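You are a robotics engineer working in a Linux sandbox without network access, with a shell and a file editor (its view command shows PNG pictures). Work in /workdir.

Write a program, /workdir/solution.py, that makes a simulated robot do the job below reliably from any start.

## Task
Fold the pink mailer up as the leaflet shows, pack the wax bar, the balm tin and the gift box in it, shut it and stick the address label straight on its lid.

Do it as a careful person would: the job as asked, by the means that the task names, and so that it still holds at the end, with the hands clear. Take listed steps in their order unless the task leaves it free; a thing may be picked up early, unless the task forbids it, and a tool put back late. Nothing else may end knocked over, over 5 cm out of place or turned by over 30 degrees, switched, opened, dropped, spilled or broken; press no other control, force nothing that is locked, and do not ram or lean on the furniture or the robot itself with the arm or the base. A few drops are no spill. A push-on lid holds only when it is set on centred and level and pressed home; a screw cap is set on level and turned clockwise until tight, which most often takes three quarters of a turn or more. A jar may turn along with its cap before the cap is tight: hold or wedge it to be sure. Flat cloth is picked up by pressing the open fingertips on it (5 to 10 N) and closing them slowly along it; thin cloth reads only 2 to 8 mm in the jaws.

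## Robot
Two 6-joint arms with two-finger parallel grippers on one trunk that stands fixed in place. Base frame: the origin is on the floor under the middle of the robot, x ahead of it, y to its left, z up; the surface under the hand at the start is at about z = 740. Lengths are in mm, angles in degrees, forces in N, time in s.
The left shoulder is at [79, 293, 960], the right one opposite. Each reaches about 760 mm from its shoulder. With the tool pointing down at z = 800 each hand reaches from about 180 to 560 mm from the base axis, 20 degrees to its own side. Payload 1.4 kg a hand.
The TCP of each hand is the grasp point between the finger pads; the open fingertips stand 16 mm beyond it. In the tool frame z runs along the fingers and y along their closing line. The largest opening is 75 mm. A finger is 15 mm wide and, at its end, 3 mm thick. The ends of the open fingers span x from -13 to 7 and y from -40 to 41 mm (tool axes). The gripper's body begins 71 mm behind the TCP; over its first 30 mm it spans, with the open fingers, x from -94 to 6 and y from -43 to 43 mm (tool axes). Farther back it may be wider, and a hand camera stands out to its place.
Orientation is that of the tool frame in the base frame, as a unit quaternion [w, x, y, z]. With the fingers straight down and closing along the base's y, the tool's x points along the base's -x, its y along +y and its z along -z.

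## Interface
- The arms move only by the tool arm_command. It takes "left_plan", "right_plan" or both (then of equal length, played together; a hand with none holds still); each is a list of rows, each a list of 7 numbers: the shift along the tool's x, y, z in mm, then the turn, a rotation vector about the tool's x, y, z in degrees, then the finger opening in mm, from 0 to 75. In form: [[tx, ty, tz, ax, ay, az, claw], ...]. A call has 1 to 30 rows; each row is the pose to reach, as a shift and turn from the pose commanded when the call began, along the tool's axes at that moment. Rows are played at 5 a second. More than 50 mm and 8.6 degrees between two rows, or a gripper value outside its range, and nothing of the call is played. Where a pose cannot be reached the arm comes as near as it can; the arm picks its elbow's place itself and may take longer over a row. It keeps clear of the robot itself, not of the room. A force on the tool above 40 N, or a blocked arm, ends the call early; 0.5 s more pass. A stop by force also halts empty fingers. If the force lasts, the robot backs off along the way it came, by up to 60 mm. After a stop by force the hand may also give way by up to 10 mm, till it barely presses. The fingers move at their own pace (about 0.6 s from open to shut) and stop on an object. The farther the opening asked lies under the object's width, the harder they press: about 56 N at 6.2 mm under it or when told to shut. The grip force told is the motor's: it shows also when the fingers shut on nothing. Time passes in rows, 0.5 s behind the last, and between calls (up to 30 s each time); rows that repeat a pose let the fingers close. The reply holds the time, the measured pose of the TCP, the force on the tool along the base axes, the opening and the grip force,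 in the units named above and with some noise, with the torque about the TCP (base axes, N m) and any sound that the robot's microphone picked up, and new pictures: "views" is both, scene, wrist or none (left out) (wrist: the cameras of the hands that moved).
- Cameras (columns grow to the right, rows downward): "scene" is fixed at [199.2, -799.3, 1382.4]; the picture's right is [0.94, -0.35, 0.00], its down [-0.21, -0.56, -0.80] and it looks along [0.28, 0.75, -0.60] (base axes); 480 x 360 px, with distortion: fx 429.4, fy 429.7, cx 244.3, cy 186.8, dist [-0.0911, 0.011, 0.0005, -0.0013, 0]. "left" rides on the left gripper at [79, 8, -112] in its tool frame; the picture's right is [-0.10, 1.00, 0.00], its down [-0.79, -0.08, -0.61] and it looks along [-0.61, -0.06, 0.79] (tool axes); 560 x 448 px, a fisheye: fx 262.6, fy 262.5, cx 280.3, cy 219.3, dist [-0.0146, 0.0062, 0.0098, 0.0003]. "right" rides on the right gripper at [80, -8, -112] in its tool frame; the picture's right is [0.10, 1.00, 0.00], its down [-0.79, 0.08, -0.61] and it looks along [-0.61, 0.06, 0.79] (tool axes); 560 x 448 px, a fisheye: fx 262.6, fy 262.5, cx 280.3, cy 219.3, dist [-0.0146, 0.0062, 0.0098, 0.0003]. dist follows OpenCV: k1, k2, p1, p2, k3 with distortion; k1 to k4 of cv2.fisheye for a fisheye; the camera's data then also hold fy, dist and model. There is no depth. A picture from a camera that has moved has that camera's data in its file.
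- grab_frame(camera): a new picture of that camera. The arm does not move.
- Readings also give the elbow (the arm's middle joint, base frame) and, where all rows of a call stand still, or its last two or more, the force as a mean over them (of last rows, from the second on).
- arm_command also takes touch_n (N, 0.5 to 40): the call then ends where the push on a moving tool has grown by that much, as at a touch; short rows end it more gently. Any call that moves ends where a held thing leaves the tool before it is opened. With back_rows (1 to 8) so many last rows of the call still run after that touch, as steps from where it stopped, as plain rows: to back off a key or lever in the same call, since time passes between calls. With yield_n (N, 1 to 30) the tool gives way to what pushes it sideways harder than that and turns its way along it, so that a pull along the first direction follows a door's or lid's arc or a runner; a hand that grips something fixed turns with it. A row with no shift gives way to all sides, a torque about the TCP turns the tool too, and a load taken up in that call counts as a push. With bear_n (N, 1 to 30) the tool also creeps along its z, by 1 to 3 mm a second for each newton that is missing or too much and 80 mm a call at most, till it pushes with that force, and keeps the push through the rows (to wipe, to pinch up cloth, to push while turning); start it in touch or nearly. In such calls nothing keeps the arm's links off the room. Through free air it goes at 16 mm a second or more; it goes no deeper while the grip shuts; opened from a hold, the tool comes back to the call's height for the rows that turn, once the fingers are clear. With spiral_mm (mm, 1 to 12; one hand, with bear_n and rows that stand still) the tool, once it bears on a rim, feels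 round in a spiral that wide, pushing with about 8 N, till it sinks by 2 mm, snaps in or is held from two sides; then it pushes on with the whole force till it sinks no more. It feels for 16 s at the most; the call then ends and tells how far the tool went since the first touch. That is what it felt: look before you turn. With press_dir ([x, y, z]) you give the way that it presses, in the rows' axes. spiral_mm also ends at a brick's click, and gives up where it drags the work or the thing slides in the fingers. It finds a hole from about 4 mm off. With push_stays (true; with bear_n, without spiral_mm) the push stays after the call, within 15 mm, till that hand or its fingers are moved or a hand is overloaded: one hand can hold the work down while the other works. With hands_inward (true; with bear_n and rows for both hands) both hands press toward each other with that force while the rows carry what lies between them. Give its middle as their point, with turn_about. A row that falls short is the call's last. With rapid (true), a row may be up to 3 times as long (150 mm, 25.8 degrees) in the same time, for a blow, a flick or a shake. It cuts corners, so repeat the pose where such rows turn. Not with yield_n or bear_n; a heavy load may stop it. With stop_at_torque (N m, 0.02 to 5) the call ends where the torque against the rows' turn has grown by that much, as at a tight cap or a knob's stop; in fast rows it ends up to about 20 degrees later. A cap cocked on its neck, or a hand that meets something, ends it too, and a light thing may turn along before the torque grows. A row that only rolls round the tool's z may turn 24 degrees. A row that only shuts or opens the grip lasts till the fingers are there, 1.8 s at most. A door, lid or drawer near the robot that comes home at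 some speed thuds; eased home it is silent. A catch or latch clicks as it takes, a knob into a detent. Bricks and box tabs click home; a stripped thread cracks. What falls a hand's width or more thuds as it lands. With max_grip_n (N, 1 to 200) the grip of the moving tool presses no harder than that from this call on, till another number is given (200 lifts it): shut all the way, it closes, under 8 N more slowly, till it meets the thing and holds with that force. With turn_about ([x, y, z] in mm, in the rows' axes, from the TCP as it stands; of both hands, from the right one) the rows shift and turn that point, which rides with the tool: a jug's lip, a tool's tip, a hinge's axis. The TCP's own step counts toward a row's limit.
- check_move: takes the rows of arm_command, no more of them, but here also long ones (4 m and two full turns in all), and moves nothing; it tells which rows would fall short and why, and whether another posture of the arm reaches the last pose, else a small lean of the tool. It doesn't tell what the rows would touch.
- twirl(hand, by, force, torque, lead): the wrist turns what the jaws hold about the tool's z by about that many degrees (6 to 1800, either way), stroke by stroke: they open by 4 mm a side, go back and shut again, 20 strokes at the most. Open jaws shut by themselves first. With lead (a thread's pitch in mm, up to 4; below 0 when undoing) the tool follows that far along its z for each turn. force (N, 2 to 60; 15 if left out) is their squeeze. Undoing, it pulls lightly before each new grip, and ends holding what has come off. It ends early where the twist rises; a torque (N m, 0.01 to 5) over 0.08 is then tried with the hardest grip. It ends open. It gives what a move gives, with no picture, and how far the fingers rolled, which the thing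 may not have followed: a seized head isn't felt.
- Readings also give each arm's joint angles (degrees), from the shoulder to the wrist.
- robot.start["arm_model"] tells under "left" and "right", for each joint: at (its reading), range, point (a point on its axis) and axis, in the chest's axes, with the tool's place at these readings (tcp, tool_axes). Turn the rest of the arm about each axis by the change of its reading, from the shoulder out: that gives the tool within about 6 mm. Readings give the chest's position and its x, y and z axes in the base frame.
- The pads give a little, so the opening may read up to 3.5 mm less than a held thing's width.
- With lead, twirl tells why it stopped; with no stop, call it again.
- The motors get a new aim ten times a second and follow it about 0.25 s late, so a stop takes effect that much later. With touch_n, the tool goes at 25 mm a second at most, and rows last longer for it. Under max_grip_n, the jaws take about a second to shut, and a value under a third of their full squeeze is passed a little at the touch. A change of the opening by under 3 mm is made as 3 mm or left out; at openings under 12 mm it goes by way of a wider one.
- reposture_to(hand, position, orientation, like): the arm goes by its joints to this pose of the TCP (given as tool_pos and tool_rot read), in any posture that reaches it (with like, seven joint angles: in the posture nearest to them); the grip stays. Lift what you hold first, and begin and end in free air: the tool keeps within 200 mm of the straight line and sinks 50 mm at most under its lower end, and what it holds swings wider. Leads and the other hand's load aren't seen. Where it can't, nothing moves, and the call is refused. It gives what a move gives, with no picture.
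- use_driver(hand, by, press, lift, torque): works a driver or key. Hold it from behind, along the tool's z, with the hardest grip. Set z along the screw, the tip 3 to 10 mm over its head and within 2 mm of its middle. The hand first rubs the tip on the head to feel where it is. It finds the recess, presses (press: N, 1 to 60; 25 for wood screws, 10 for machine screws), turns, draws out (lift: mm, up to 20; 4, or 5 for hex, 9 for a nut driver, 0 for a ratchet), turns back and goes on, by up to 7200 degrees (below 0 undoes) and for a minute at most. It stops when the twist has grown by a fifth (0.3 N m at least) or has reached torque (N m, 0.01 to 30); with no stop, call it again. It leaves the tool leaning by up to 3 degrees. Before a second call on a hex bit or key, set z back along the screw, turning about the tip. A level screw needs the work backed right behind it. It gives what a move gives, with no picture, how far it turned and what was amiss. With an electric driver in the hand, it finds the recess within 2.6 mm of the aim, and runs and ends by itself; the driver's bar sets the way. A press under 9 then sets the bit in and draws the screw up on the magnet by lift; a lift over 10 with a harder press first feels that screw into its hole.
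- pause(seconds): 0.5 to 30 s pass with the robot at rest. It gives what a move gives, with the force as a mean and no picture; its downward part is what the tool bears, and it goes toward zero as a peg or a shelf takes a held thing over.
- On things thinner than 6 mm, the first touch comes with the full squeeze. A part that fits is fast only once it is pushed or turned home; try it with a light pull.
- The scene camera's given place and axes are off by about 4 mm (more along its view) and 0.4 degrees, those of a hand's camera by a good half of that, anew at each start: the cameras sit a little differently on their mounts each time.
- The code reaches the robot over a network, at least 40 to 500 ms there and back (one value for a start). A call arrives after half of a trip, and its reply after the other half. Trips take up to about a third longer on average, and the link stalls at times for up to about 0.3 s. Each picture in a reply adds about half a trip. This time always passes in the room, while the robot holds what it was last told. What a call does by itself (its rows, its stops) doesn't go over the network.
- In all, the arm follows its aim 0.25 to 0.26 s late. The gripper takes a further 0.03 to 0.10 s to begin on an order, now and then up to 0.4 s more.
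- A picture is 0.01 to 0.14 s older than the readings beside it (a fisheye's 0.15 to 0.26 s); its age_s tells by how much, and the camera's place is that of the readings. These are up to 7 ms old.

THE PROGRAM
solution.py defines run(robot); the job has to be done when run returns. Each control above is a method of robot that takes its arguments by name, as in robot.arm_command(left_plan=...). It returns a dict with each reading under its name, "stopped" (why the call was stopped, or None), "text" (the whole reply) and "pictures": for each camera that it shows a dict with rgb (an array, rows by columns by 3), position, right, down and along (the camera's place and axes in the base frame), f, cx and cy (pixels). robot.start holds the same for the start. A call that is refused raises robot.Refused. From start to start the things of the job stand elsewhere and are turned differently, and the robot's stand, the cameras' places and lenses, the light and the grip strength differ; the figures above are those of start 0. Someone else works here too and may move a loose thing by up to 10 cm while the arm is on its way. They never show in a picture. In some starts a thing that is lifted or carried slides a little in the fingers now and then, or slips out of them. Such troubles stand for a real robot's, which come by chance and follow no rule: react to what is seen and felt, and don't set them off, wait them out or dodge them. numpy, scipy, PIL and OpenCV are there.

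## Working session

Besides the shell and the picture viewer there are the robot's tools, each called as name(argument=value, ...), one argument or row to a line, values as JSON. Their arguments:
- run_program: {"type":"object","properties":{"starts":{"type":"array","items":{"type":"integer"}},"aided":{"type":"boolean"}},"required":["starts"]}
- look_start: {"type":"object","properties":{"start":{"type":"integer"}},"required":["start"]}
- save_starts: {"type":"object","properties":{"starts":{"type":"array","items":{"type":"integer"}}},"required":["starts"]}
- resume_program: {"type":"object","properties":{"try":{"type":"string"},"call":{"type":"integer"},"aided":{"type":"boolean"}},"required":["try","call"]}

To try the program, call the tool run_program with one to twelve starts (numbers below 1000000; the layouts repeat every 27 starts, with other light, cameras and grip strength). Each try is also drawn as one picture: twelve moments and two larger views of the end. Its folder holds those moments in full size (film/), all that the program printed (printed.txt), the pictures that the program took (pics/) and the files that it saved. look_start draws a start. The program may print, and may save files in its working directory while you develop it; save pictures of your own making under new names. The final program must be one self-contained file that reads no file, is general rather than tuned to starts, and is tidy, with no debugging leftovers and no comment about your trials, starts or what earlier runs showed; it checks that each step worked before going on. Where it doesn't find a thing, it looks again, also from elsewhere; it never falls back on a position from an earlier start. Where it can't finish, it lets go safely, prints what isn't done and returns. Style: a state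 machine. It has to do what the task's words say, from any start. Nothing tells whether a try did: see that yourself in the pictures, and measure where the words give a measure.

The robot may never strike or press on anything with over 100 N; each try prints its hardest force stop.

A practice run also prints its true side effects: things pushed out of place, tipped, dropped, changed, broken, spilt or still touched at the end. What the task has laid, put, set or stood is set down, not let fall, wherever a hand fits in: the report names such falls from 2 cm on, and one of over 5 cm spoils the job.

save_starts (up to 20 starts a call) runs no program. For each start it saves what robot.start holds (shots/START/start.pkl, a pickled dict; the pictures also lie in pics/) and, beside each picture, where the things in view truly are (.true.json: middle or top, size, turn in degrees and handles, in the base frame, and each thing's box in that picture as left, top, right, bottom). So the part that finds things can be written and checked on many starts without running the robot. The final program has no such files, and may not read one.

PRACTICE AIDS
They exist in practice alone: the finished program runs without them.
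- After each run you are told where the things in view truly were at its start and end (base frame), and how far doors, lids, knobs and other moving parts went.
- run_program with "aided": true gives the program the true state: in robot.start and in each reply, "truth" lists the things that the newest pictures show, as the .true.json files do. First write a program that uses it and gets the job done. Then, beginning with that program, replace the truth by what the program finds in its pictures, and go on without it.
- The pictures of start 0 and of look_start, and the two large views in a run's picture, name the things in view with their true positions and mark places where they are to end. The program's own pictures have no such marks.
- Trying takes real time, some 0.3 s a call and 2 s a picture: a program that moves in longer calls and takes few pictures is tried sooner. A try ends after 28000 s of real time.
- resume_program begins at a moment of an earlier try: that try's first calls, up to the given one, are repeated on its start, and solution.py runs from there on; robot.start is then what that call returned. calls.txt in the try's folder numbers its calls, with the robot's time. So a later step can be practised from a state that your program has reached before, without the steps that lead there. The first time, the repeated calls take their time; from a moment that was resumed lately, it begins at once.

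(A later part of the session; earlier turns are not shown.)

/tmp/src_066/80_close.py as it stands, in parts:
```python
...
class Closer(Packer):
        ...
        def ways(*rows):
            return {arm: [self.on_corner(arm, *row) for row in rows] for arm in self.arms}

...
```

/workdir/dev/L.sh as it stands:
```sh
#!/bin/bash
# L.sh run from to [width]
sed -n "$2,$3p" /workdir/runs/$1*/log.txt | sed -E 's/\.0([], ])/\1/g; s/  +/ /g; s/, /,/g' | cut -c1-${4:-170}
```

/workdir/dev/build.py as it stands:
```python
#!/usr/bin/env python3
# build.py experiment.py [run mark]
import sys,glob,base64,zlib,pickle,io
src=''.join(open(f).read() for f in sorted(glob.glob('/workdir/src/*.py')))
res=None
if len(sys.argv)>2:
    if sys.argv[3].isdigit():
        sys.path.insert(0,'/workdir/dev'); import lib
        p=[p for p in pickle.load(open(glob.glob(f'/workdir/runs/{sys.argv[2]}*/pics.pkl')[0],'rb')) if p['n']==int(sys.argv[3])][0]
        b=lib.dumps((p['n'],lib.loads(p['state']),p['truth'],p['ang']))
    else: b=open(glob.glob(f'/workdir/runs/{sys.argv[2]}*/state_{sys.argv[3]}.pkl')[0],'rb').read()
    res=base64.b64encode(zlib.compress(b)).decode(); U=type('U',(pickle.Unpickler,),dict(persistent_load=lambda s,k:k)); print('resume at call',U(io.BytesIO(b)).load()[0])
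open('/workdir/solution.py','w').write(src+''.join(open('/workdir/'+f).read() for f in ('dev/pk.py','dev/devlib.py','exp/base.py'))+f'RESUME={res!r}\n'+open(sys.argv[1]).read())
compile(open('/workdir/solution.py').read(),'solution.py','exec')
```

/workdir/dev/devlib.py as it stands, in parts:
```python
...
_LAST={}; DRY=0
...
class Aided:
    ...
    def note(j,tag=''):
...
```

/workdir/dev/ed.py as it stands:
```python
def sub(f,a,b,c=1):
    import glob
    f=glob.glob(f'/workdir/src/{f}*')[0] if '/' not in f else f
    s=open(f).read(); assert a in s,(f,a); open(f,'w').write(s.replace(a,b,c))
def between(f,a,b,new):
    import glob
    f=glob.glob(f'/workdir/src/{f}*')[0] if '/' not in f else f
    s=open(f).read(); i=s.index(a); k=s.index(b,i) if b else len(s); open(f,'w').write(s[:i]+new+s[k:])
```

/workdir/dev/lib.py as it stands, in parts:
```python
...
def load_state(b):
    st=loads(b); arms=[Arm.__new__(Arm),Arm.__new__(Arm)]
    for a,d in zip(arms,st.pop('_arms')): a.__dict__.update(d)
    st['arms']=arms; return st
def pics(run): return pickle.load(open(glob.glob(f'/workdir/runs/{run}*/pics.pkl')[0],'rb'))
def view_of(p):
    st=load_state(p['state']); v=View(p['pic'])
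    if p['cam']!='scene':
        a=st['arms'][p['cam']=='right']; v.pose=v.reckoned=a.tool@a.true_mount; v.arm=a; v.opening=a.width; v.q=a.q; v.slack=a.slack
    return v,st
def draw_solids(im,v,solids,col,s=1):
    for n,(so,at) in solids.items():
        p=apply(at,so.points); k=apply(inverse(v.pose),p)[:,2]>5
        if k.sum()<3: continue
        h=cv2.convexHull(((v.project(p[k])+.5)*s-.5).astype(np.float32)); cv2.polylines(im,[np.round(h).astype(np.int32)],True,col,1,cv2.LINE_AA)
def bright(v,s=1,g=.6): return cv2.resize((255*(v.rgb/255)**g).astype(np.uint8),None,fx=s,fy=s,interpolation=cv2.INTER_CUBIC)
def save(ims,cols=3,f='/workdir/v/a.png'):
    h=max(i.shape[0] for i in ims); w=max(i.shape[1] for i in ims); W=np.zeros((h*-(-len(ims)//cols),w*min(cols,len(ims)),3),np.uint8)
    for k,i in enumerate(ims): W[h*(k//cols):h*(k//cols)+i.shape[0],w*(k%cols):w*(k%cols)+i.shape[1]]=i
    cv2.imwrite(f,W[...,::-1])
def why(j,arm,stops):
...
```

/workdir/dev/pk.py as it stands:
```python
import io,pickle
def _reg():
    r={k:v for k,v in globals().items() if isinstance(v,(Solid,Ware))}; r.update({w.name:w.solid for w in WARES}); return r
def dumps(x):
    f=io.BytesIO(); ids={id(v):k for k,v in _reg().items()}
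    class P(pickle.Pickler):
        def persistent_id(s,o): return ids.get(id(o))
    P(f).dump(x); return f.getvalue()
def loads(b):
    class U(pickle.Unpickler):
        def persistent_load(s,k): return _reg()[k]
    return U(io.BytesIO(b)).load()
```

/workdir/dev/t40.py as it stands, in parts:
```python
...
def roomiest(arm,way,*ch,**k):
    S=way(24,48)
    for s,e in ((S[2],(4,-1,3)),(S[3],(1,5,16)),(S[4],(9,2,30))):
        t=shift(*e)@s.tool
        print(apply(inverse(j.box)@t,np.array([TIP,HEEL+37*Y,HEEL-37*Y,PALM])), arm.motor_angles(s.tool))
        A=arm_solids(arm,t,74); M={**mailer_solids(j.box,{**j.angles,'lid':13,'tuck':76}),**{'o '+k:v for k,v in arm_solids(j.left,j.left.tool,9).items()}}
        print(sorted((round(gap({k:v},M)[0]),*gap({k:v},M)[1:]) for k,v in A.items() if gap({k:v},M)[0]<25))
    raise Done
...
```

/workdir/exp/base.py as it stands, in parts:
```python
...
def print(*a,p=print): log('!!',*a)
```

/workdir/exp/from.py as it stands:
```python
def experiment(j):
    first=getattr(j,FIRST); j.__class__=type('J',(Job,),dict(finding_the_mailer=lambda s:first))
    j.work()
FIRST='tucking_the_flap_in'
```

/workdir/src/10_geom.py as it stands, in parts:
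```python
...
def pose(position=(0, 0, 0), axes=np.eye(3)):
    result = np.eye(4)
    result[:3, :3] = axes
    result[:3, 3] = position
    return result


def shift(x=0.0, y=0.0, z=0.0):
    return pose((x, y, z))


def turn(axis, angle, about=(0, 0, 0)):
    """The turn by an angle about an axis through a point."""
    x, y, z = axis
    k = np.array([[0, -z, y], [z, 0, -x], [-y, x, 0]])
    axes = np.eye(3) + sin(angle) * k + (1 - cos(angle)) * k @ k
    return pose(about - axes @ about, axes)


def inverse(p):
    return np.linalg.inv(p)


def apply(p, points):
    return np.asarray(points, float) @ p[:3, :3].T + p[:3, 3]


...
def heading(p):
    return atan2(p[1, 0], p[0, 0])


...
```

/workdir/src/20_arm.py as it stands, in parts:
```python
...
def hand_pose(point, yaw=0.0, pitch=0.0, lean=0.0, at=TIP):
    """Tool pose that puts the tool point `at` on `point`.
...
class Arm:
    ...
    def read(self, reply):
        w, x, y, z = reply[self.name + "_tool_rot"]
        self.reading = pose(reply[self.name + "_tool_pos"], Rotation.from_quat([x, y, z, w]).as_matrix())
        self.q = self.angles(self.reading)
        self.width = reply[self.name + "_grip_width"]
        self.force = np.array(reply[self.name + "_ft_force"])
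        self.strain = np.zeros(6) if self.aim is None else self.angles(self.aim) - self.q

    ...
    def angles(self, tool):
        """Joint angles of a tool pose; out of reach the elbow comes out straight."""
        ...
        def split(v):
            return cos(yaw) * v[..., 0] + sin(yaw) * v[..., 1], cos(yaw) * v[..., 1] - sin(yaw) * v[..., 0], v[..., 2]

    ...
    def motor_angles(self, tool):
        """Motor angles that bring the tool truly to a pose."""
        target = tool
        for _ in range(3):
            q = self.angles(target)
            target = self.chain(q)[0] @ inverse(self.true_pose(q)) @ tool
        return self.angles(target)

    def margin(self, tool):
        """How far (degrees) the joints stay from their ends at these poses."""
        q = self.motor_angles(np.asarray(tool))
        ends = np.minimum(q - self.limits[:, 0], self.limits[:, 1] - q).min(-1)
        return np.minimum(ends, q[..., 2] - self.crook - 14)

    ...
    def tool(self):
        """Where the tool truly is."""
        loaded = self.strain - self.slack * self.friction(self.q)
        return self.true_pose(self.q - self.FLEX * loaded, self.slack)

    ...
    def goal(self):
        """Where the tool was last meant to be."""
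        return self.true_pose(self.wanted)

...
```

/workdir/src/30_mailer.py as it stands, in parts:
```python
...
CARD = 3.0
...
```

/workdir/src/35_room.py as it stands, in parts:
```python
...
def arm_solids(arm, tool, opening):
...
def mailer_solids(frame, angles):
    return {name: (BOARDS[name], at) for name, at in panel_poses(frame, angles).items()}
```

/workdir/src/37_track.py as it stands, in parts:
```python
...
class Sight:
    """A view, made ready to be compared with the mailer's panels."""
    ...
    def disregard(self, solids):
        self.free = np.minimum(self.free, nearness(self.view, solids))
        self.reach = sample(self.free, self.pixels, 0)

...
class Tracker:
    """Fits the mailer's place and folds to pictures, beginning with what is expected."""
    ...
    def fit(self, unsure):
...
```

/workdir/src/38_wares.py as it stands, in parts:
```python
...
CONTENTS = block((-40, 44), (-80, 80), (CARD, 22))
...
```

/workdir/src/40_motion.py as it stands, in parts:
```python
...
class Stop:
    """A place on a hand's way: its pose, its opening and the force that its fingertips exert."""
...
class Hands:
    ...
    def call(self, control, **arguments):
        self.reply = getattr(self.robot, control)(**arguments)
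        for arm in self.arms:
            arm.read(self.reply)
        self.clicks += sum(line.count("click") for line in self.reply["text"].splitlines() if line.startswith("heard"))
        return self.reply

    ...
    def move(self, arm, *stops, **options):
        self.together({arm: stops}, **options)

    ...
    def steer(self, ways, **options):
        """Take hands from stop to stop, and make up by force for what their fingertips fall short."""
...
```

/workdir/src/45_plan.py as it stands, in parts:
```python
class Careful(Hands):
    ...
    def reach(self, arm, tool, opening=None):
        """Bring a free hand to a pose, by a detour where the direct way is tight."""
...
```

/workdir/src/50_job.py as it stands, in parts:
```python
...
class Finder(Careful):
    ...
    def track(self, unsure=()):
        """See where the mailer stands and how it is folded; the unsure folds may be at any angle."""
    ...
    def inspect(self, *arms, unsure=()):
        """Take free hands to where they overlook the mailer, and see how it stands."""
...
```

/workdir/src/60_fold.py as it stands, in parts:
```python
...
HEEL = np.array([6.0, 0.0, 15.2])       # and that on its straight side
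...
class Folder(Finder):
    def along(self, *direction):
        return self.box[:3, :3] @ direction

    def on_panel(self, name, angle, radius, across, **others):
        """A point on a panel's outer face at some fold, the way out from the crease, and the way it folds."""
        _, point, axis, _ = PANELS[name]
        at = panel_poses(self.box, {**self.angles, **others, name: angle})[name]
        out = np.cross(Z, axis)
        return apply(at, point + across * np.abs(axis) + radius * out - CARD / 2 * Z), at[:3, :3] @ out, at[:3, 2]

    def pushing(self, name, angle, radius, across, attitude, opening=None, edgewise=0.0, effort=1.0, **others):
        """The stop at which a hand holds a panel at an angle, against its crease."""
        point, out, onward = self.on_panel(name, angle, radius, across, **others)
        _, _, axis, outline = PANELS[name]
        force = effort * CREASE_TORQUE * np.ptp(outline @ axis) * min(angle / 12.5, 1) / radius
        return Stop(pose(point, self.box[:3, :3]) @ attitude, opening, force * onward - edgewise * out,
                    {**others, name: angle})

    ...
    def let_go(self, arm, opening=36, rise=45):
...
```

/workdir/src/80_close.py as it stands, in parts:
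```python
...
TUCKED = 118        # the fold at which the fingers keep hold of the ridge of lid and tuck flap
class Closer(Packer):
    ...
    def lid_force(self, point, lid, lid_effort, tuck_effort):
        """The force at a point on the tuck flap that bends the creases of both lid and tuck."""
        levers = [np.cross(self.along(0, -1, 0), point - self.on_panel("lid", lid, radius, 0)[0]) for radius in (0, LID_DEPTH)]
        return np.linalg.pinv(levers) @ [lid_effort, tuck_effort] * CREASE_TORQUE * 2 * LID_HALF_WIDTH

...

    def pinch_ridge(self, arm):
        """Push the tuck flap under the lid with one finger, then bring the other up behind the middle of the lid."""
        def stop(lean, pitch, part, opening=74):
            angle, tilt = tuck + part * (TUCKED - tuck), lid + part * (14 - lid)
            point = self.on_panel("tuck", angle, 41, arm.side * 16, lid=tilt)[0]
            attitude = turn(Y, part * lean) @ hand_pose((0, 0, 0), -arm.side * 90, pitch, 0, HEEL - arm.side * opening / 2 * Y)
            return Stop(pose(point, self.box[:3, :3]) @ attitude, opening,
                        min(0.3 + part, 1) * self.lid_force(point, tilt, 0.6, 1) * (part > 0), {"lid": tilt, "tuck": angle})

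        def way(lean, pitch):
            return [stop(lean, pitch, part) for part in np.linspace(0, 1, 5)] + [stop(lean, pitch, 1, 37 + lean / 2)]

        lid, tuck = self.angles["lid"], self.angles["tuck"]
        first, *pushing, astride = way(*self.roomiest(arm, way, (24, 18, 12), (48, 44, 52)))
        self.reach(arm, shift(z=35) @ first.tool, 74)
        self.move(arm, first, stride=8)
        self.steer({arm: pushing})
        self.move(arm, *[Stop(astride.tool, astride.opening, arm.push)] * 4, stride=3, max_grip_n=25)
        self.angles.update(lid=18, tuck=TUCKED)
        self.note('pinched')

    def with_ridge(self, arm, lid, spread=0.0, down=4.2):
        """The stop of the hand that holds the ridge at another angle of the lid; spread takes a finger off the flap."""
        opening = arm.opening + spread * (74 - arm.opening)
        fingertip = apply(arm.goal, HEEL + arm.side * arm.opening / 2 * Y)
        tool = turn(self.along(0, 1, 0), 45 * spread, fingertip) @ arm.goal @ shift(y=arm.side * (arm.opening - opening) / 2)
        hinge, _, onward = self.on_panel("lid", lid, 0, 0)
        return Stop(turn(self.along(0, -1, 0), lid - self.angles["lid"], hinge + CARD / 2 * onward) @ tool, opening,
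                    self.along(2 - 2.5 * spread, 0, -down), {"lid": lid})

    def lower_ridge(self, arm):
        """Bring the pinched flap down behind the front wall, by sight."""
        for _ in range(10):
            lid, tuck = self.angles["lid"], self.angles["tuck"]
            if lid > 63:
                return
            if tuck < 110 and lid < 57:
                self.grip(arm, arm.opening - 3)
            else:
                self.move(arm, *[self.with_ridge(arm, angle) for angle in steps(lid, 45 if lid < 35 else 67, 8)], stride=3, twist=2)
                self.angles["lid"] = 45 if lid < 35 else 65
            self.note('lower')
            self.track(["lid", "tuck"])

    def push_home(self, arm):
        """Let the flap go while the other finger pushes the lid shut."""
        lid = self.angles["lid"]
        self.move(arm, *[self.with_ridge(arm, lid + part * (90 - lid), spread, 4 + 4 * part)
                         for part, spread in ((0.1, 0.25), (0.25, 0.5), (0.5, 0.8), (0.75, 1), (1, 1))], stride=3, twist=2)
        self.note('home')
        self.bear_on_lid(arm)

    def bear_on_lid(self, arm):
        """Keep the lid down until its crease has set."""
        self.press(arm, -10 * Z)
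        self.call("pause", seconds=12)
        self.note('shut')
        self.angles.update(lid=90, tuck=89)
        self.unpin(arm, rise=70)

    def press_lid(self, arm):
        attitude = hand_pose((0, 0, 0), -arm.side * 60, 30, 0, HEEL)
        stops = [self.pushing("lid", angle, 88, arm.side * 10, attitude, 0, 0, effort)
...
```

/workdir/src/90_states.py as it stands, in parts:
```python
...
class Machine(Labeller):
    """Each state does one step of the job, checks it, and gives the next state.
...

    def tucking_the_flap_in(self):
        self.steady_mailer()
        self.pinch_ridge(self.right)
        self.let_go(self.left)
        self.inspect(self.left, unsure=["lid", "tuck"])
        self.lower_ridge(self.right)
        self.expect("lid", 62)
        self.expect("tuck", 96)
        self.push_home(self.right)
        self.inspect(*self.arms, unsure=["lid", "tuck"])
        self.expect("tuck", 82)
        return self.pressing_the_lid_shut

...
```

```bash
cd /workdir && cat > /tmp/e.py <<'EOF'
exec(open('dev/ed.py').read())
sub('80','angle, tilt = tuck + part * (TUCKED - tuck), lid + part * (14 - lid)','angle, tilt = tuck + part * (TUCKED - tuck), np.interp(part, (0, 0.25, 0.5, 1), (lid, -5, -3, 14))')
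sub('80','self.lid_force(point, tilt, 0.6, 1) * (part > 0), {"lid": tilt, "tuck": angle})','self.lid_force(point, tilt, tilt / 24, 0.9) * (part > 0),\n                        {"lid": tilt, "tuck": angle})')
EOF
python3 /tmp/e.py; cat > dev/t41.py <<'EOF'
# t41.py run n... : re-run the tracker on the pictures of these calls
import sys; sys.path.insert(0,'dev')
from lib import *
P=pics(sys.argv[1]); ims=[]
for n in map(int,sys.argv[3:]):
    ps=[p for p in P if n-2<p['n']<=n]; S=[]
    for p in ps:
        v,st=view_of(p); S.append(Sight(v,[at for a in st['arms'] for k,at in arm_solids(a,a.tool,a.width).items() if a is not v.arm or k not in ("camera","wrist","wrist motor")]))
        S[-1].disregard([(CONTENTS,st['box'])]*bool(st['packed']))
    f=Tracker(S,st['box'],st['angles'],st['locked']).fit(sys.argv[2].split(','))
    print(n,f.box[:2,3],round(heading(f.box),1),{k:(round(st['angles'][k]),round(f.angles[k]),round(p['ang'][k])) for k in sys.argv[2].split(',')})
    for s in S:
        im=bright(s.view,1,.8); draw_solids(im,s.view,{k:v for k,v in mailer_solids(f.box,f.angles).items() if k in sys.argv[2].split(',')},(255,255,0)); ims.append(im[:330,100:460])
save(ims,4)
EOF
python3 dev/t41.py 094 lid,tuck 438 441 444; python3 dev/t41.py 091 lid,tuck 433 436
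```

```text
438 [436.8  -8.5] 0.8 {'lid': (18, 23, 21), 'tuck': (118, 118, 115)}
441 [433. -11.] 0.6 {'lid': (45, 39, 38), 'tuck': (118, 116, 118)}
444 [433.2 -11.1] 0.6 {'lid': (39, 38, 37), 'tuck': (67, 120, 122)}
433 [438.8  -9.7] 0.2 {'lid': (15, 24, 23), 'tuck': (118, 112, 112)}
436 [440.   -8.7] 0.3 {'lid': (24, 13, 10), 'tuck': (98, 135, 136)}
```

```bash
cd /workdir && python3 dev/build.py exp/from.py 089 tucking_the_flap_in
```

```text
resume at call 425
```

resume_program(
  try="089_start0",
  call=425,
  aided=true,
)

```text
start 0: the program ran to its end; ended at 1138 s after 53 calls; force stops 0; side effects: none; picture: runs/095_start0/film.png
truly, at the start (base frame, mm): pink mailer middle [362.0, -96.0, 741.0], turned -73.0 degrees; wax bar middle [435.0, 245.0, 753.0], turned -79.0 degrees; pink mailer inside top [366.0, -95.0, 743.0], turned -73.0 degrees; balm tin middle [350.0, 224.0, 753.0], turned -68.0 degrees; gift box middle [521.0, 266.0, 753.0], turned -72.0 degrees; address label middle [431.0, -420.0, 815.0], turned -54.0 degrees; pink mailer left inner wall middle [303.0, 92.0, 741.0], turned to 0.0 degrees (shut 90.0, open 0.0); order tray middle [435.0, 245.0, 744.0], turned -76.0 degrees; pink mailer left wall top middle [313.0, 58.0, 741.0], turned to 0.0 degrees (shut 90.0, open 0.0); pink mailer front wall middle [277.0, -123.0, 741.0], turned to 0.0 degrees (shut 90.0, open 0.0); pink mailer left back ear middle [411.0, 40.0, 741.0], turned to 0.0 degrees (shut 90.0, open 0.0); pink mailer left outer wall middle [324.0, 24.0, 741.0], turned to -0.0 degrees (shut 90.0, open 0.0); pink mailer right front ear middle [313.0, -232.0, 741.0], turned to -0.0 degrees (shut 90.0, open 0.0); pink mailer right outer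 wall middle [400.0, -216.0, 741.0], turned to -0.0 degrees (shut 90.0, open 0.0); pink mailer left lid wing middle [499.0, 58.0, 741.0], turned to 0.0 degrees (shut 90.0, open 0.0); pink mailer right wall top middle [410.0, -251.0, 741.0], turned to 0.0 degrees (shut 90.0, open 0.0)
truly, at the end (base frame, mm): pink mailer middle [435.0, -16.0, 741.0], turned -85.0 degrees; wax bar middle [418.0, -15.0, 752.0], turned 3.0 degrees; pink mailer inside top [439.0, -16.0, 743.0], turned -85.0 degrees; balm tin middle [411.0, 33.0, 752.0], turned -131.0 degrees; gift box middle [427.0, -65.0, 752.0], turned -177.0 degrees; address label middle [431.0, -420.0, 815.0], turned -54.0 degrees; pink mailer tuck flap middle [454.0, -14.0, 925.0], turned to 66.6 degrees (shut 90.0, open 0.0); pink mailer left lid wing middle [455.0, 68.0, 859.0], turned to 90.4 degrees (shut 90.0, open 0.0); pink mailer lid middle [486.0, -12.0, 861.0], turned to 4.0 degrees (shut 90.0, open 0.0); pink mailer right lid wing middle [469.0, -96.0, 859.0], turned to 88.4 degrees (shut 90.0, open 0.0); pink mailer left wall top middle [427.0, 74.0, 807.0], turned to 87.7 degrees (shut 90.0, open 0.0); pink mailer left outer wall middle [427.0, 77.0, 774.0], turned to 89.6 degrees (shut 90.0, open 0.0); pink mailer left inner wall middle [427.0, 70.0, 775.0], turned to 91.7 degrees (shut 90.0, open 0.0); pink mailer left front ear middle [396.0, 71.0, 773.0], turned to 89.5 degrees (shut 90.0, open 0.0); pink mailer left back ear middle [458.0, 76.0, 772.0], turned to 89.5 degrees (shut 90.0, open 0.0); pink mailer right wall top middle [443.0, -106.0, 807.0], turned to 89.5 degrees (shut 90.0, open 0.0)
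truly, parts that move: pink mailer left inner wall turns from 90 (shut) to 0 (open) degrees: 0 at the start, 0 to 91.7 on the way, 91.7 at the end; pink mailer left wall top turns from 90 (shut) to 0 (open) degrees: 0 at the start, 0 to 88.8 on the way, 87.7 at the end; pink mailer front wall turns from 90 (shut) to 0 (open) degrees: 0 at the start, 0 to 89.5 on the way, 89.4 at the end; pink mailer left back ear turns from 90 (shut) to 0 (open) degrees: 0 at the start, 0 to 89.5 on the way, 89.5 at the end; pink mailer left outer wall turns from 90 (shut) to 0 (open) degrees: -0 at the start, -0 to 89.9 on the way, 89.6 at the end; pink mailer right front ear turns from 90 (shut) to 0 (open) degrees: -0 at the start, -0 to -0 on the way, -0 at the end; pink mailer right outer wall turns from 90 (shut) to 0 (open) degrees: -0 at the start, -0 to 89.6 on the way, 89.6 at the end; pink mailer left lid wing turns from 90 (shut) to 0 (open) degrees: 0 at the start, 0 to 90.6 on the way, 90.4 at the end
```

```bash
cd /workdir && dev/L.sh 095 6 90 200
```

```text
 ware gift (-12,-48,12) 0
[429] ('steer',[0.7,0.2,-2.6]) lid=15 tuck=68 | r (63,-20,173) (4,-8,-3) F(-3,-1,2) w75
[430] ('steer',[0.7,1,-2.9]) | r (39,-2,169) (-4,10,13) F(-2,-1,6) w75
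[431] ('steer',[1.1,0.3,-4.4]) | r (39,0,167) (5,12,32) F(-1,-1,11) w75
[432] pinched tuck=70 | r (23,3,171) (0,14,32) F(4,2,8) w49
[438] seen (430,-14,6) [ 2.3 -0.4 -0. ] sh0.98 front=90/89 back=90/90 lid=23/22 tuck=80/81 LFE=90 LBE=90 LW=92/90 LO=90 LT=90/88 LI=90/92 RFE=90 RBE=90/90 RW=94/88 RO=90/90 RT=90/90 RI=90/90
[439] lower [435,-13,741] 6 0 lid=22 tuck=83 RBE=90 RO=90 RT=90 RI=90 | l (-5,160,178) (1,0,3) F(0,-1,-1) w75 r (25,2,161) (-2,8,21) F(-1,0,3) w47
[441] seen (431,-15,6) [ 2.7 -1. -0. ] sh0.99 LW=95/90 RW=95/88
[442] lower tuck=85 | r (24,2,161) (-2,8,21) F(-1,0,4) w43
[444] seen (431,-15,5) [ 2.7 -0.8 -0.1] sh0.98 tuck=85/85 LW=90/90 RW=96/88
[445] lower tuck=88 | r (22,2,160) (-4,8,21) F(1,0,5) w40
[447] seen (430,-14,6) [ 2.6 -0.5 0.1] sh0.98 RW=96/88
[448] lower | r (22,2,161) (-4,8,21) F(-2,0,4) w37
[450] seen (430,-15,6) [ 2.6 -0.7 0.1] sh0.99 tuck=90/90 RW=95/88
[451] lower tuck=92 | r (21,2,161) (-5,8,21) F(-4,-1,4) w35
[453] seen (430,-15,6) [ 2.8 -1.1 -0. ] sh0.98 RW=95/88
[454] lower tuck=94 | r (20,3,161) (-6,9,21) F(-3,0,5) w31
[456] seen (430,-15,6) [ 2.7 -0.8 0.1] sh0.98 tuck=94/94 RW=95/88
[457] lower | r (20,3,161) (-6,8,22) F(0,1,5) w28
[459] seen (431,-15,6) [ 2.9 -0.7 0.1] sh0.98 RW=95/88
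[460] lower [436,-13,741] 6 0 tuck=102 | r (18,3,161) (-8,9,21) F(-1,-1,7) w24
[462] seen (430,-14,6) [ 2.5 -0.5 0.1] sh0.98 tuck=102/102 RW=96/88
 ! 463 stopped in row 2 (right hand): the held thing left the tool; the commanded pose is now the measured one
[466] lower tuck=106 | r (19,2,160) (-7,8,20) F(-3,-1,5) w22
[468] seen (430,-15,6) [ 2.2 -0.8 0.1] sh0.98 RW=97/88
[469] lower tuck=113 | r (20,3,160) (-7,9,20) F(0,0,7) w19
[471] seen (430,-14,6) [ 2.4 -0.4 0. ] sh0.98 tuck=113/113 RW=97/88
!! Trouble while tucking the flap in: the lid stands at 22 degrees.
!! Not done: tucking the flap in,and the steps after it.
 ! 472 stopped in row 4 (right hand): the held thing left the tool; the commanded pose is now the measured one
== mark None 478 t 1138.2
== mark end 478 t 1138.2
real 177.83 cpu 42.65 pics 22
```

```bash
cd /workdir && cat > /tmp/e.py <<'EOF'
exec(open('dev/ed.py').read())
between('80','    def pinch_ridge','    def with_ridge','''    def pinch_ridge(self, arm):
        """Push the tuck flap under the lid with one finger, then bring the other up behind the middle of the lid."""
        def stop(lean, pitch, part, opening):
            angle, tilt = tuck + part * (TUCKED - tuck), lid + np.sqrt(part) * (18 - lid)
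            point = self.on_panel("tuck", angle, 46 - 5 * np.sqrt(part), arm.side * 14, lid=tilt)[0]
            attitude = turn(Y, part * lean) @ hand_pose((0, 0, 0), -arm.side * 90, pitch, 0, HEEL - arm.side * opening / 2 * Y)
            return Stop(pose(point, self.box[:3, :3]) @ attitude, opening,
                        min(0.3 + part, 1) * self.lid_force(point, tilt, 0.55, 0.9) * (part > 0), {"lid": tilt, "tuck": angle})

        def way(lean, pitch):
            return [stop(lean, pitch, *row) for row in ((0, 74), (0.25, 74), (0.5, 74), (0.75, 64), (1, 38 + lean / 2))]

        lid, tuck = self.angles["lid"], self.angles["tuck"]
        first, *pushing = way(*self.roomiest(arm, way, (22, 17, 12), (46, 42, 50)))
        self.reach(arm, shift(z=35) @ first.tool, 74)
        self.move(arm, first, stride=8)
        self.steer({arm: pushing}, max_grip_n=25)
        self.angles.update(pushing[-1].angles)

''')
between('90',"    def tucking_the_flap_in","        self.lower_ridge","""    def tucking_the_flap_in(self):
        if self.left.holding:
            self.let_go(self.left)
        self.inspect(*self.arms)
        self.pinch_ridge(self.right)
        self.track(["lid", "tuck"])
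""")
sub('80',"""            if lid > 63:
""","""            if lid > 63 or arm.opening < 33:
""")
EOF
python3 /tmp/e.py; python3 dev/build.py exp/from.py 089 tucking_the_flap_in
```

```text
resume at call 425
```

resume_program(
  try="089_start0",
  call=425,
  aided=true,
)

```text
start 0: the program ran to its end; ended at 1106 s after 36 calls; force stops 0; side effects: none; picture: runs/096_start0/film.png
truly, at the start (base frame, mm): pink mailer middle [362.0, -96.0, 741.0], turned -73.0 degrees; wax bar middle [435.0, 245.0, 753.0], turned -79.0 degrees; pink mailer inside top [366.0, -95.0, 743.0], turned -73.0 degrees; balm tin middle [350.0, 224.0, 753.0], turned -68.0 degrees; gift box middle [521.0, 266.0, 753.0], turned -72.0 degrees; address label middle [431.0, -420.0, 815.0], turned -54.0 degrees; pink mailer left inner wall middle [303.0, 92.0, 741.0], turned to 0.0 degrees (shut 90.0, open 0.0); order tray middle [435.0, 245.0, 744.0], turned -76.0 degrees; pink mailer left wall top middle [313.0, 58.0, 741.0], turned to 0.0 degrees (shut 90.0, open 0.0); pink mailer front wall middle [277.0, -123.0, 741.0], turned to 0.0 degrees (shut 90.0, open 0.0); pink mailer left back ear middle [411.0, 40.0, 741.0], turned to 0.0 degrees (shut 90.0, open 0.0); pink mailer left outer wall middle [324.0, 24.0, 741.0], turned to -0.0 degrees (shut 90.0, open 0.0); pink mailer right front ear middle [313.0, -232.0, 741.0], turned to -0.0 degrees (shut 90.0, open 0.0); pink mailer right outer wall middle [400.0, -216.0, 741.0], turned to -0.0 degrees (shut 90.0, open 0.0); pink mailer left lid wing middle [499.0, 58.0, 741.0], turned to 0.0 degrees (shut 90.0, open 0.0); pink mailer right wall top middle [410.0, -251.0, 741.0], turned to 0.0 degrees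 (shut 90.0, open 0.0)
truly, at the end (base frame, mm): pink mailer middle [465.0, -6.0, 741.0], turned -87.0 degrees; wax bar middle [448.0, -4.0, 752.0], turned 1.0 degrees; pink mailer inside top [469.0, -6.0, 743.0], turned -87.0 degrees; balm tin middle [441.0, 45.0, 752.0], turned -133.0 degrees; gift box middle [453.0, -55.0, 752.0], turned -179.0 degrees; address label middle [431.0, -420.0, 815.0], turned -54.0 degrees; pink mailer tuck flap middle [454.0, -7.0, 913.0], turned to 61.4 degrees (shut 90.0, open 0.0); pink mailer right lid wing middle [483.0, -88.0, 850.0], turned to 88.5 degrees (shut 90.0, open 0.0); pink mailer lid middle [501.0, -4.0, 858.0], turned to 19.5 degrees (shut 90.0, open 0.0); pink mailer left lid wing middle [475.0, 76.0, 850.0], turned to 90.5 degrees (shut 90.0, open 0.0); pink mailer left wall top middle [460.0, 84.0, 807.0], turned to 87.6 degrees (shut 90.0, open 0.0); pink mailer right wall top middle [469.0, -96.0, 807.0], turned to 89.5 degrees (shut 90.0, open 0.0); pink mailer left front ear middle [429.0, 82.0, 773.0], turned to 89.5 degrees (shut 90.0, open 0.0); pink mailer left outer wall middle [460.0, 87.0, 774.0], turned to 89.6 degrees (shut 90.0, open 0.0); pink mailer left inner wall middle [461.0, 80.0, 775.0], turned to 91.7 degrees (shut 90.0, open 0.0); pink mailer right inner wall middle [469.0, -92.0, 775.0], turned to 89.9 degrees (shut 90.0, open 0.0)
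truly, parts that move: pink mailer left inner wall turns from 90 (shut) to 0 (open) degrees: 0 at the start, 0 to 91.7 on the way, 91.7 at the end; pink mailer left wall top turns from 90 (shut) to 0 (open) degrees: 0 at the start, 0 to 88.7 on the way, 87.6 at the end; pink mailer front wall turns from 90 (shut) to 0 (open) degrees: 0 at the start, 0 to 89.5 on the way, 89.5 at the end; pink mailer left back ear turns from 90 (shut) to 0 (open) degrees: 0 at the start, 0 to 0 on the way, 0 at the end; pink mailer left outer wall turns from 90 (shut) to 0 (open) degrees: -0 at the start, -0 to 89.9 on the way, 89.6 at the end; pink mailer right front ear turns from 90 (shut) to 0 (open) degrees: -0 at the start, -0 to -0 on the way, -0 at the end; pink mailer right outer wall turns from 90 (shut) to 0 (open) degrees: -0 at the start, -0 to 89.6 on the way, 89.6 at the end; pink mailer left lid wing turns from 90 (shut) to 0 (open) degrees: 0 at the start, 0 to 90.6 on the way, 90.5 at the end
```

```bash
cd /workdir && dev/L.sh 096 3 90 200
```

```text
[434] ('steer',[0.7,0,-2.3]) [442,-7,741] 1 0 back=90.3 lid=16 tuck=72 LW=91 LO=90 LT=88 RW=88 RO=90 RT=90 RI=90 | l (-24,151,176) (0,1,1) F(0,0,0) w75 r (39,-11,174) (3,-1,-7) F(-1,-1,3) w75
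 ware wax (-16,2,12) 0
 ware balm (-18,51,12) 0
 ware gift (-12,-48,12) 0
[435] ('steer',[0.7,-0.3,-2.1]) front=89.5 lid=23 | r (29,-11,162) (0,-1,0) F(-3,-1,1) w75
[436] ('steer',[1.2,-0.2,-2.8]) lid=30 tuck=81 | r (19,-10,152) (-4,0,4) F(-3,0,4) w64
[437] ('steer',[1.8,0,-3.6]) [453,-6,741] 2 0 lid=38 tuck=88 | r (12,-9,139) (-6,1,2) F(-5,-1,4) w49
[439] seen (445,-3,2) [-1.1 3.2 0.2] sh0.99 lid=38/38 tuck=89/88 RW=86/88
[440] lower [456,-5,741] 3 0 LI=92 | r (1,-12,139) (-6,1,2) F(-2,0,4) w46
 ware gift (-15,-48,12) 0
[442] seen (447,-6,3) [-1. -0. 0.1] sh0.98 RW=91/88
[443] lower [462,-5,741] 4 0 lid=40 tuck=85 | r (2,-9,138) (-3,1,1) F(-3,0,4) w43
[445] seen (453,-6,3) [-1.2 -0.2 0.1] sh0.98 RW=65/88
[446] lower [464,-5,741] 4 0 | r (-5,-10,137) (-3,1,1) F(-3,1,3) w41
[448] seen (455,-6,4) [-1. -0.2 0. ] sh0.98 LW=95/90 RW=65/88
[449] lower [464,-4,741] 4 0 tuck=87 | r (-7,-9,138) (-3,2,1) F(-3,0,4) w37
[451] seen (455,-6,4) [-0.9 -0.3 0.1] sh0.98 tuck=85/87 LW=95/90 RW=66/88
[452] lower [465,-4,741] 4 0 | r (-7,-8,138) (-3,2,1) F(-2,0,4) w35
[454] seen (456,-6,3) [-0.9 -0.4 0. ] sh0.98 LW=96/90 RW=65/88
[455] lower [466,-4,741] 4 0 lid=43 | r (-9,-8,138) (-4,2,2) F(-5,1,4) w31
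[457] seen (457,-6,3) [-0.7 -0.3 -0. ] sh0.98 lid=43/43 LW=95/90 RW=65/88
!! Trouble while tucking the flap in: the lid stands at 43 degrees.
!! Not done: tucking the flap in,and the steps after it.
== mark None 461 t 1105.7
== mark end 461 t 1105.7
real 102.03 cpu 24.22 pics 16
```

```bash
cd /workdir && cat > /tmp/e.py <<'EOF'
exec(open('dev/ed.py').read())
sub('90',"""        self.inspect(*self.arms)
        self.pinch_ridge""","""        self.inspect(*self.arms, unsure=["lid", "tuck"])
        self.pinch_ridge""")
EOF
python3 /tmp/e.py; python3 dev/build.py exp/from.py 094 end
```

```text
resume at call 481
```

resume_program(
  try="094_start0",
  call=481,
  aided=true,
)

```text
start 0: the program ran to its end; ended at 1240 s after 34 calls; force stops 0; side effects: none; picture: runs/097_start0/film.png
truly, at the start (base frame, mm): pink mailer middle [362.0, -96.0, 741.0], turned -73.0 degrees; wax bar middle [435.0, 245.0, 753.0], turned -79.0 degrees; pink mailer inside top [366.0, -95.0, 743.0], turned -73.0 degrees; balm tin middle [350.0, 224.0, 753.0], turned -68.0 degrees; gift box middle [521.0, 266.0, 753.0], turned -72.0 degrees; address label middle [431.0, -420.0, 815.0], turned -54.0 degrees; pink mailer left inner wall middle [303.0, 92.0, 741.0], turned to 0.0 degrees (shut 90.0, open 0.0); order tray middle [435.0, 245.0, 744.0], turned -76.0 degrees; pink mailer left wall top middle [313.0, 58.0, 741.0], turned to 0.0 degrees (shut 90.0, open 0.0); pink mailer front wall middle [277.0, -123.0, 741.0], turned to 0.0 degrees (shut 90.0, open 0.0); pink mailer left back ear middle [411.0, 40.0, 741.0], turned to 0.0 degrees (shut 90.0, open 0.0); pink mailer left outer wall middle [324.0, 24.0, 741.0], turned to -0.0 degrees (shut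 90.0, open 0.0); pink mailer right front ear middle [313.0, -232.0, 741.0], turned to -0.0 degrees (shut 90.0, open 0.0); pink mailer right outer wall middle [400.0, -216.0, 741.0], turned to -0.0 degrees (shut 90.0, open 0.0); pink mailer left lid wing middle [499.0, 58.0, 741.0], turned to 0.0 degrees (shut 90.0, open 0.0); pink mailer right wall top middle [410.0, -251.0, 741.0], turned to 0.0 degrees (shut 90.0, open 0.0)
truly, at the end (base frame, mm): wax bar middle [420.0, -18.0, 752.0], turned -7.0 degrees; balm tin middle [421.0, 32.0, 752.0], turned -140.0 degrees; gift box middle [420.0, -69.0, 752.0], turned 173.0 degrees; address label middle [431.0, -420.0, 815.0], turned -54.0 degrees; pink mailer right lid wing middle [424.0, -103.0, 818.0], turned to 88.6 degrees (shut 90.0, open 0.0); pink mailer right wall top middle [427.0, -111.0, 807.0], turned to 89.5 degrees (shut 90.0, open 0.0); pink mailer left lid wing middle [437.0, 61.0, 818.0], turned to 90.4 degrees (shut 90.0, open 0.0); pink mailer left wall top middle [442.0, 69.0, 807.0], turned to 87.7 degrees (shut 90.0, open 0.0); pink mailer right outer wall middle [427.0, -114.0, 774.0], turned to 89.6 degrees (shut 90.0, open 0.0); pink mailer right inner wall middle [428.0, -107.0, 775.0], turned to 89.9 degrees (shut 90.0, open 0.0); pink mailer left outer wall middle [442.0, 72.0, 774.0], turned to 89.6 degrees (shut 90.0, open 0.0); pink mailer left inner wall middle [442.0, 65.0, 775.0], turned to 91.7 degrees (shut 90.0, open 0.0); pink mailer tuck flap middle [377.0, -17.0, 852.0], turned to 71.9 degrees (shut 90.0, open 0.0); pink mailer lid middle [445.0, -22.0, 838.0], turned to 54.0 degrees (shut 90.0, open 0.0); order tray middle [435.0, 245.0, 744.0], turned -76.0 degrees; pink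 mailer front wall middle [379.0, -17.0, 774.0], turned to 90.9 degrees (shut 90.0, open 0.0)
truly, parts that move: pink mailer left inner wall turns from 90 (shut) to 0 (open) degrees: 0 at the start, 0 to 91.7 on the way, 91.7 at the end; pink mailer left wall top turns from 90 (shut) to 0 (open) degrees: 0 at the start, 0 to 88.8 on the way, 87.7 at the end; pink mailer front wall turns from 90 (shut) to 0 (open) degrees: 0 at the start, 0 to 91.2 on the way, 90.9 at the end; pink mailer left back ear turns from 90 (shut) to 0 (open) degrees: 0 at the start, 0 to 0 on the way, 0 at the end; pink mailer left outer wall turns from 90 (shut) to 0 (open) degrees: -0 at the start, -0 to 89.9 on the way, 89.6 at the end; pink mailer right front ear turns from 90 (shut) to 0 (open) degrees: -0 at the start, -0 to -0 on the way, -0 at the end; pink mailer right outer wall turns from 90 (shut) to 0 (open) degrees: -0 at the start, -0 to 89.6 on the way, 89.6 at the end; pink mailer left lid wing turns from 90 (shut) to 0 (open) degrees: 0 at the start, 0 to 90.6 on the way, 90.4 at the end
```

```bash
cd /workdir && dev/L.sh 097 2 90 200
```

```text
[484] seen (431,-20,-3) [-0.5 0.5 0.2] sh0.94 front=90/89 back=90 lid=14/13 tuck=96/94 LFE=90/90 LBE=90 LW=94/90 LO=90/90 LT=90/88 LI=90/92 RFE=90 RBE=90 RW=91/88 RO=90/90 RT=90/90 RI=90/90
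[487] ('steer',[0.9,-0,-2]) [440,-20,741] -3 0 front=89.6 back=90.8 lid=13 tuck=109 LW=90 LT=88 RW=88 RO=90 RT=90 RI=90 | l (-30,163,177) (1,1,2) F(1,0,-1) w75 r (25,-13,148) (1,-3,-6) F(-3,-1,0) w75
 ware wax (-16,1,12) 0
 ware balm (-20,51,12) 0
 ware gift (-12,-50,12) 0
[488] ('steer',[1.2,-0,-2.2]) tuck=117 | r (29,-13,139) (3,-3,-7) F(-3,-1,0) w75
[489] ('steer',[1.2,-0.1,-2.2]) tuck=121 | r (27,-13,133) (4,-3,-7) F(-4,0,0) w64
[490] ('steer',[0.8,-0.1,-1.5]) tuck=126 | r (26,-13,132) (8,-3,-4) F(-3,-1,1) w50
[492] seen (432,-20,-3) [-0.3 0.8 0.1] sh0.98 tuck=128/126 LW=95/90
[493] lower [438,-21,741] -3 0 back=91.2 lid=39 tuck=132 LI=92 | r (-5,-14,107) (9,-4,1) F(1,1,3) w48
[495] seen (428,-21,-3) [-2.4 0.5 0.3] sh0.98 lid=40/39
[496] lower lid=68 | r (-12,-13,75) (9,-4,3) F(-2,-1,5) w48
[498] seen (430,-21,-3) [-0.9 0.6 0.3] sh0.99 lid=69/68 tuck=123/133 LW=109/90 RW=86/89
[499] home [434,-22,742] -4 0 front=86.7 lid=79 tuck=110 | r (-20,-8,69) (19,1,11) F(3,-4,15) w74
[501] shut | r (-20,-8,69) (19,1,11) F(3,1,13) w74
[506] seen (425,-22,-5) [-1.9 0.1 -0.2] sh0.94 lid=44/43 tuck=93/94 LW=98/90 RW=90/89
== mark pressing_the_lid_shut 506 t 1205.7
[510] shut [435,-21,741] -5 0 front=91.2 lid=87 tuck=47 | r (-29,-6,74) (0,-1,3) F(2,0,14) w0
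[515] seen (426,-21,-5) [-0.1 1. -0.3] sh0.96 lid=56/54 tuck=70/72 LW=100/90 RW=103/89
!! Trouble while pressing the lid shut: the lid stands at 56 degrees.
!! Not done: pressing the lid shut,and the steps after it.
== mark None 515 t 1239.9
== mark end 515 t 1239.9
real 169.48 cpu 21.76 pics 12
```

```bash
cd /workdir && cat > /tmp/e.py <<'EOF'
exec(open('dev/ed.py').read())
between('80','    def with_ridge','    def lower_ridge','''    def with_lid(self, tool, lid, *push, opening=None):
        """The stop of a hand that rides with the lid to another angle."""
        hinge, _, onward = self.on_panel("lid", lid, 0, 0)
        return Stop(turn(self.along(0, -1, 0), lid - self.angles["lid"], hinge + CARD / 2 * onward) @ tool, opening,
                    self.along(*push), {"lid": lid})

''')
sub('80','self.with_ridge(arm, angle)','self.with_lid(arm.goal, angle, 2, 0, -4.2)')
between('80','    def push_home','    def bear_on_lid','''    def push_home(self, arm):
        """Draw one finger up off the flap while the other pushes the lid shut."""
        def stop(part, spread, lid, force):
            point = self.with_lid(pose(fingertip), lid, 0, 0, 0).tool[:3, 3]
            axes = turn(self.along(0, 1, 0), part * (lean + 12)) @ arm.goal
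            opening = min(arm.opening + spread, 74)
            return Stop(pose(point, axes[:3, :3]) @ pose(-HEEL - arm.side * opening / 2 * Y), opening,
                        self.along(2 - 3 * part * (lid < 90) - 2 * (lid == 90), 0, -force), {"lid": lid})

        fingertip = apply(arm.tool, HEEL + arm.side * arm.width / 2 * Y)
        lean, first = -arm.side * np.degrees(np.arcsin(arm.goal[2, 1])), self.angles["lid"]
        self.move(arm, stop(0.4, 2, first + 1, 4.5), stop(0.8, 10, first + 3, 4.5), stride=3, twist=3)
        self.note('spread')
        self.move(arm, stop(1, 16, 80, 5), stop(1, 16, 90, 8), stride=3, twist=3)
        self.note('home')
        self.bear_on_lid(arm)

''')
EOF
python3 /tmp/e.py; cat > exp/x.py <<'EOF'
def experiment(j):
    j.track(['lid','tuck'])
    j.push_home(j.right)
    for _ in range(2):
        j.inspect(*j.arms,unsure=['lid','tuck']); _LAST.clear(); j.note('after'); j.call('pause',seconds=15)
EOF
python3 dev/build.py exp/x.py 097 498
```

```text
resume at call 498
```

resume_program(
  try="097_start0",
  call=498,
  aided=true,
)

```text
start 0: the program ran to its end; ended at 1185 s after 9 calls; force stops 0; side effects: order box lid is still touched; order box front is still touched; picture: runs/098_start0/film.png
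truly, at the start (base frame, mm): pink mailer middle [362.0, -96.0, 741.0], turned -73.0 degrees; wax bar middle [435.0, 245.0, 753.0], turned -79.0 degrees; pink mailer inside top [366.0, -95.0, 743.0], turned -73.0 degrees; balm tin middle [350.0, 224.0, 753.0], turned -68.0 degrees; gift box middle [521.0, 266.0, 753.0], turned -72.0 degrees; address label middle [431.0, -420.0, 815.0], turned -54.0 degrees; pink mailer left inner wall middle [303.0, 92.0, 741.0], turned to 0.0 degrees (shut 90.0, open 0.0); order tray middle [435.0, 245.0, 744.0], turned -76.0 degrees; pink mailer left wall top middle [313.0, 58.0, 741.0], turned to 0.0 degrees (shut 90.0, open 0.0); pink mailer front wall middle [277.0, -123.0, 741.0], turned to 0.0 degrees (shut 90.0, open 0.0); pink mailer left back ear middle [411.0, 40.0, 741.0], turned to 0.0 degrees (shut 90.0, open 0.0); pink mailer left outer wall middle [324.0, 24.0, 741.0], turned to -0.0 degrees (shut 90.0, open 0.0); pink mailer right front ear middle [313.0, -232.0, 741.0], turned to -0.0 degrees (shut 90.0, open 0.0); pink mailer right outer wall middle [400.0, -216.0, 741.0], turned to -0.0 degrees (shut 90.0, open 0.0); pink mailer left lid wing middle [499.0, 58.0, 741.0], turned to 0.0 degrees (shut 90.0, open 0.0); pink mailer right wall top middle [410.0, -251.0, 741.0], turned to 0.0 degrees (shut 90.0, open 0.0)
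truly, at the end (base frame, mm): pink mailer middle [457.0, -7.0, 741.0], turned -94.0 degrees; wax bar middle [442.0, -4.0, 752.0], turned -7.0 degrees; balm tin middle [442.0, 46.0, 752.0], turned -140.0 degrees; gift box middle [442.0, -56.0, 752.0], turned 174.0 degrees; address label middle [431.0, -420.0, 815.0], turned -54.0 degrees; pink mailer tuck flap middle [413.0, -4.0, 857.0], turned to 93.4 degrees (shut 90.0, open 0.0); pink mailer lid middle [471.0, -8.0, 843.0], turned to 46.9 degrees (shut 90.0, open 0.0); pink mailer right lid wing middle [449.0, -90.0, 825.0], turned to 88.5 degrees (shut 90.0, open 0.0); pink mailer right wall top middle [451.0, -97.0, 807.0], turned to 89.5 degrees (shut 90.0, open 0.0); pink mailer front wall middle [401.0, -3.0, 774.0], turned to 91.2 degrees (shut 90.0, open 0.0); pink mailer right inner wall middle [451.0, -93.0, 775.0], turned to 89.9 degrees (shut 90.0, open 0.0); pink mailer right outer wall middle [451.0, -101.0, 774.0], turned to 89.6 degrees (shut 90.0, open 0.0); pink mailer left lid wing middle [461.0, 75.0, 825.0], turned to 90.4 degrees (shut 90.0, open 0.0); pink mailer back wall middle [513.0, -11.0, 774.0], turned to 91.2 degrees (shut 90.0, open 0.0); pink mailer left wall top middle [463.0, 83.0, 807.0], turned to 87.7 degrees (shut 90.0, open 0.0); pink mailer left inner wall middle [463.0, 79.0, 775.0], turned to 91.7 degrees (shut 90.0, open 0.0)
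truly, parts that move: pink mailer left inner wall turns from 90 (shut) to 0 (open) degrees: 0 at the start, 0 to 91.7 on the way, 91.7 at the end; pink mailer left wall top turns from 90 (shut) to 0 (open) degrees: 0 at the start, 0 to 87.7 on the way, 87.7 at the end; pink mailer front wall turns from 90 (shut) to 0 (open) degrees: 0 at the start, 0 to 91.2 on the way, 91.2 at the end; pink mailer left back ear turns from 90 (shut) to 0 (open) degrees: 0 at the start, 0 to 0 on the way, 0 at the end; pink mailer left outer wall turns from 90 (shut) to 0 (open) degrees: -0 at the start, -0 to 89.6 on the way, 89.6 at the end; pink mailer right front ear turns from 90 (shut) to 0 (open) degrees: -0 at the start, -0 to -0 on the way, -0 at the end; pink mailer right outer wall turns from 90 (shut) to 0 (open) degrees: -0 at the start, -0 to 89.6 on the way, 89.6 at the end; pink mailer left lid wing turns from 90 (shut) to 0 (open) degrees: 0 at the start, 0 to 90.4 on the way, 90.4 at the end
```

```bash
cd /workdir && dev/L.sh 098 2 90 200 | grep -v ware
```

```text
[501] spread [445,-15,741] -3 0 front=91.2 back=91.2 lid=48 tuck=108 LW=90 LT=88 RW=89 RO=90 RT=90 RI=90 | l (-30,163,177) (1,1,2) F(0,0,-1) w75 r (-3,-7,96) (10,7,34) F(-3,-4,15) w59
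 ! 502 right hand out of reach,approached as far as the arm can: row 4 (row 4: the arm would meet the robot's body; short by 9 mm and 2 degrees)
 File "solution.py",line 1110,in drive
 self.set_aim(arm,arm.aim)
 File "solution.py",line 1058,in set_aim
 raise Trouble(f"the {arm.name} arm takes no aim")
<run_path>.Trouble: the right arm takes no aim

!! CRASH
== mark end 507 t 1184.5
real 21.65 cpu 5.13 pics 2
```

```bash
cd /workdir && sed -i 's/lean, first = -arm.side \* np.degrees/lean, first = arm.side * np.degrees/' src/80_close.py; cat >> dev/lib.py <<'EOF'
def job_pic(run,n):
    p=[p for p in pics(run) if p['n']==n][0]
    j=Machine.__new__(Machine); j.__dict__.update(load_state(p['state'])); j.left,j.right=j.arms; return j
def show_moves(j):
    def together(ways,**k):
        for arm,stops in ways.items():
            stops=[s if isinstance(s,Stop) else Stop(s) for s in stops]
            print('   room',why(j,arm,stops))
            for s in stops:
                w=arm.opening if s.opening is None else s.opening
                print(arm.name[0],*apply(inverse(j.box)@s.tool,np.array([HEEL+w/2*Y,HEEL-w/2*Y])).round(),round(w),np.round(s.push,1),round(arm.margin(s.tool)))
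            arm.wanted,arm.opening=arm.motor_angles(s.tool),w
    j.together=j.steer=together; j.note=j.call=j.press=j.unpin=j.grip=lambda *a,**k:None
    j.reach=lambda arm,t,w=None: together({arm:[Stop(t,w)]})
EOF
cat > dev/t42.py <<'EOF'
import sys; sys.path.insert(0,'dev')
from lib import *
j=job_pic('097',498); j.angles.update(lid=68,tuck=130); show_moves(j); a=j.right
print(apply(inverse(j.box)@a.tool,np.array([HEEL+24*Y,HEEL-24*Y])))
j.push_home(a)
EOF
python3 dev/t42.py;  python3 dev/build.py exp/x.py 097 498
```

```text
[[-28.5 -17.5  56.4]
 [  9.2 -17.6  86. ]]
   room [(8, 'tip 1', 'tuck', 1), (10, 'finger 1', 'tuck', 0)]
r [-40. -18.  70.] [  9. -18.  85.] 51 [ 0.8 -0.  -4.5] 47
r [-51. -18.  86.] [  8. -18.  83.] 59 [-0.4  0.  -4.5] 48
   room [(-27, 'joint', 3, 0)]
r [-41. -18. 133.] [  6. -18.  76.] 74 [-1.   0.1 -5. ] -6
r [-42. -18. 124.] [  5. -18.  67.] 74 [ 0.  0. -8.] -4
resume at call 498
```

```bash
cd /workdir && cat > /tmp/e.py <<'EOF'
exec(open('dev/ed.py').read())
between('80','    def push_home','    def bear_on_lid','''    def push_home(self, arm):
        """Draw one finger up off the flap while the other pushes the lid shut."""
        def stop(part, spread, lid, ahead, down):
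            opening = min(arm.opening + spread, 74)
            result = self.with_lid(pose(fingertip), lid, ahead, 0, -down, opening=opening)
            axes = (turn(self.along(0, 1, 0), part * (lean + 12)) @ arm.goal)[:3, :3]
            result.tool = pose(result.tool[:3, 3], axes) @ pose(-HEEL - arm.side * opening / 2 * Y)
            return result

        fingertip = apply(arm.tool, HEEL + arm.side * arm.width / 2 * Y)
        lean, lid = arm.side * np.degrees(np.arcsin(arm.goal[2, 1])), self.angles["lid"]
        self.move(arm, stop(0.4, 2, lid + 1, 1, 4.5), stop(0.8, 10, lid + 3, -0.5, 4.5), stop(1, 16, 80, -1, 5),
                  stop(1, 16, 90, 0, 8), stride=3, twist=3)
        self.note('home')
        self.bear_on_lid(arm)

''')
EOF
python3 /tmp/e.py; python3 dev/t42.py | tail -2;  python3 dev/build.py exp/x.py 097 498
```

```text
r [-58. -18.  89.] [  6. -18.  76.] 65 [-1.   0.1 -5. ] 43
r [-58. -18.  80.] [  5. -18.  67.] 65 [ 0.  0. -8.] 43
resume at call 498
```

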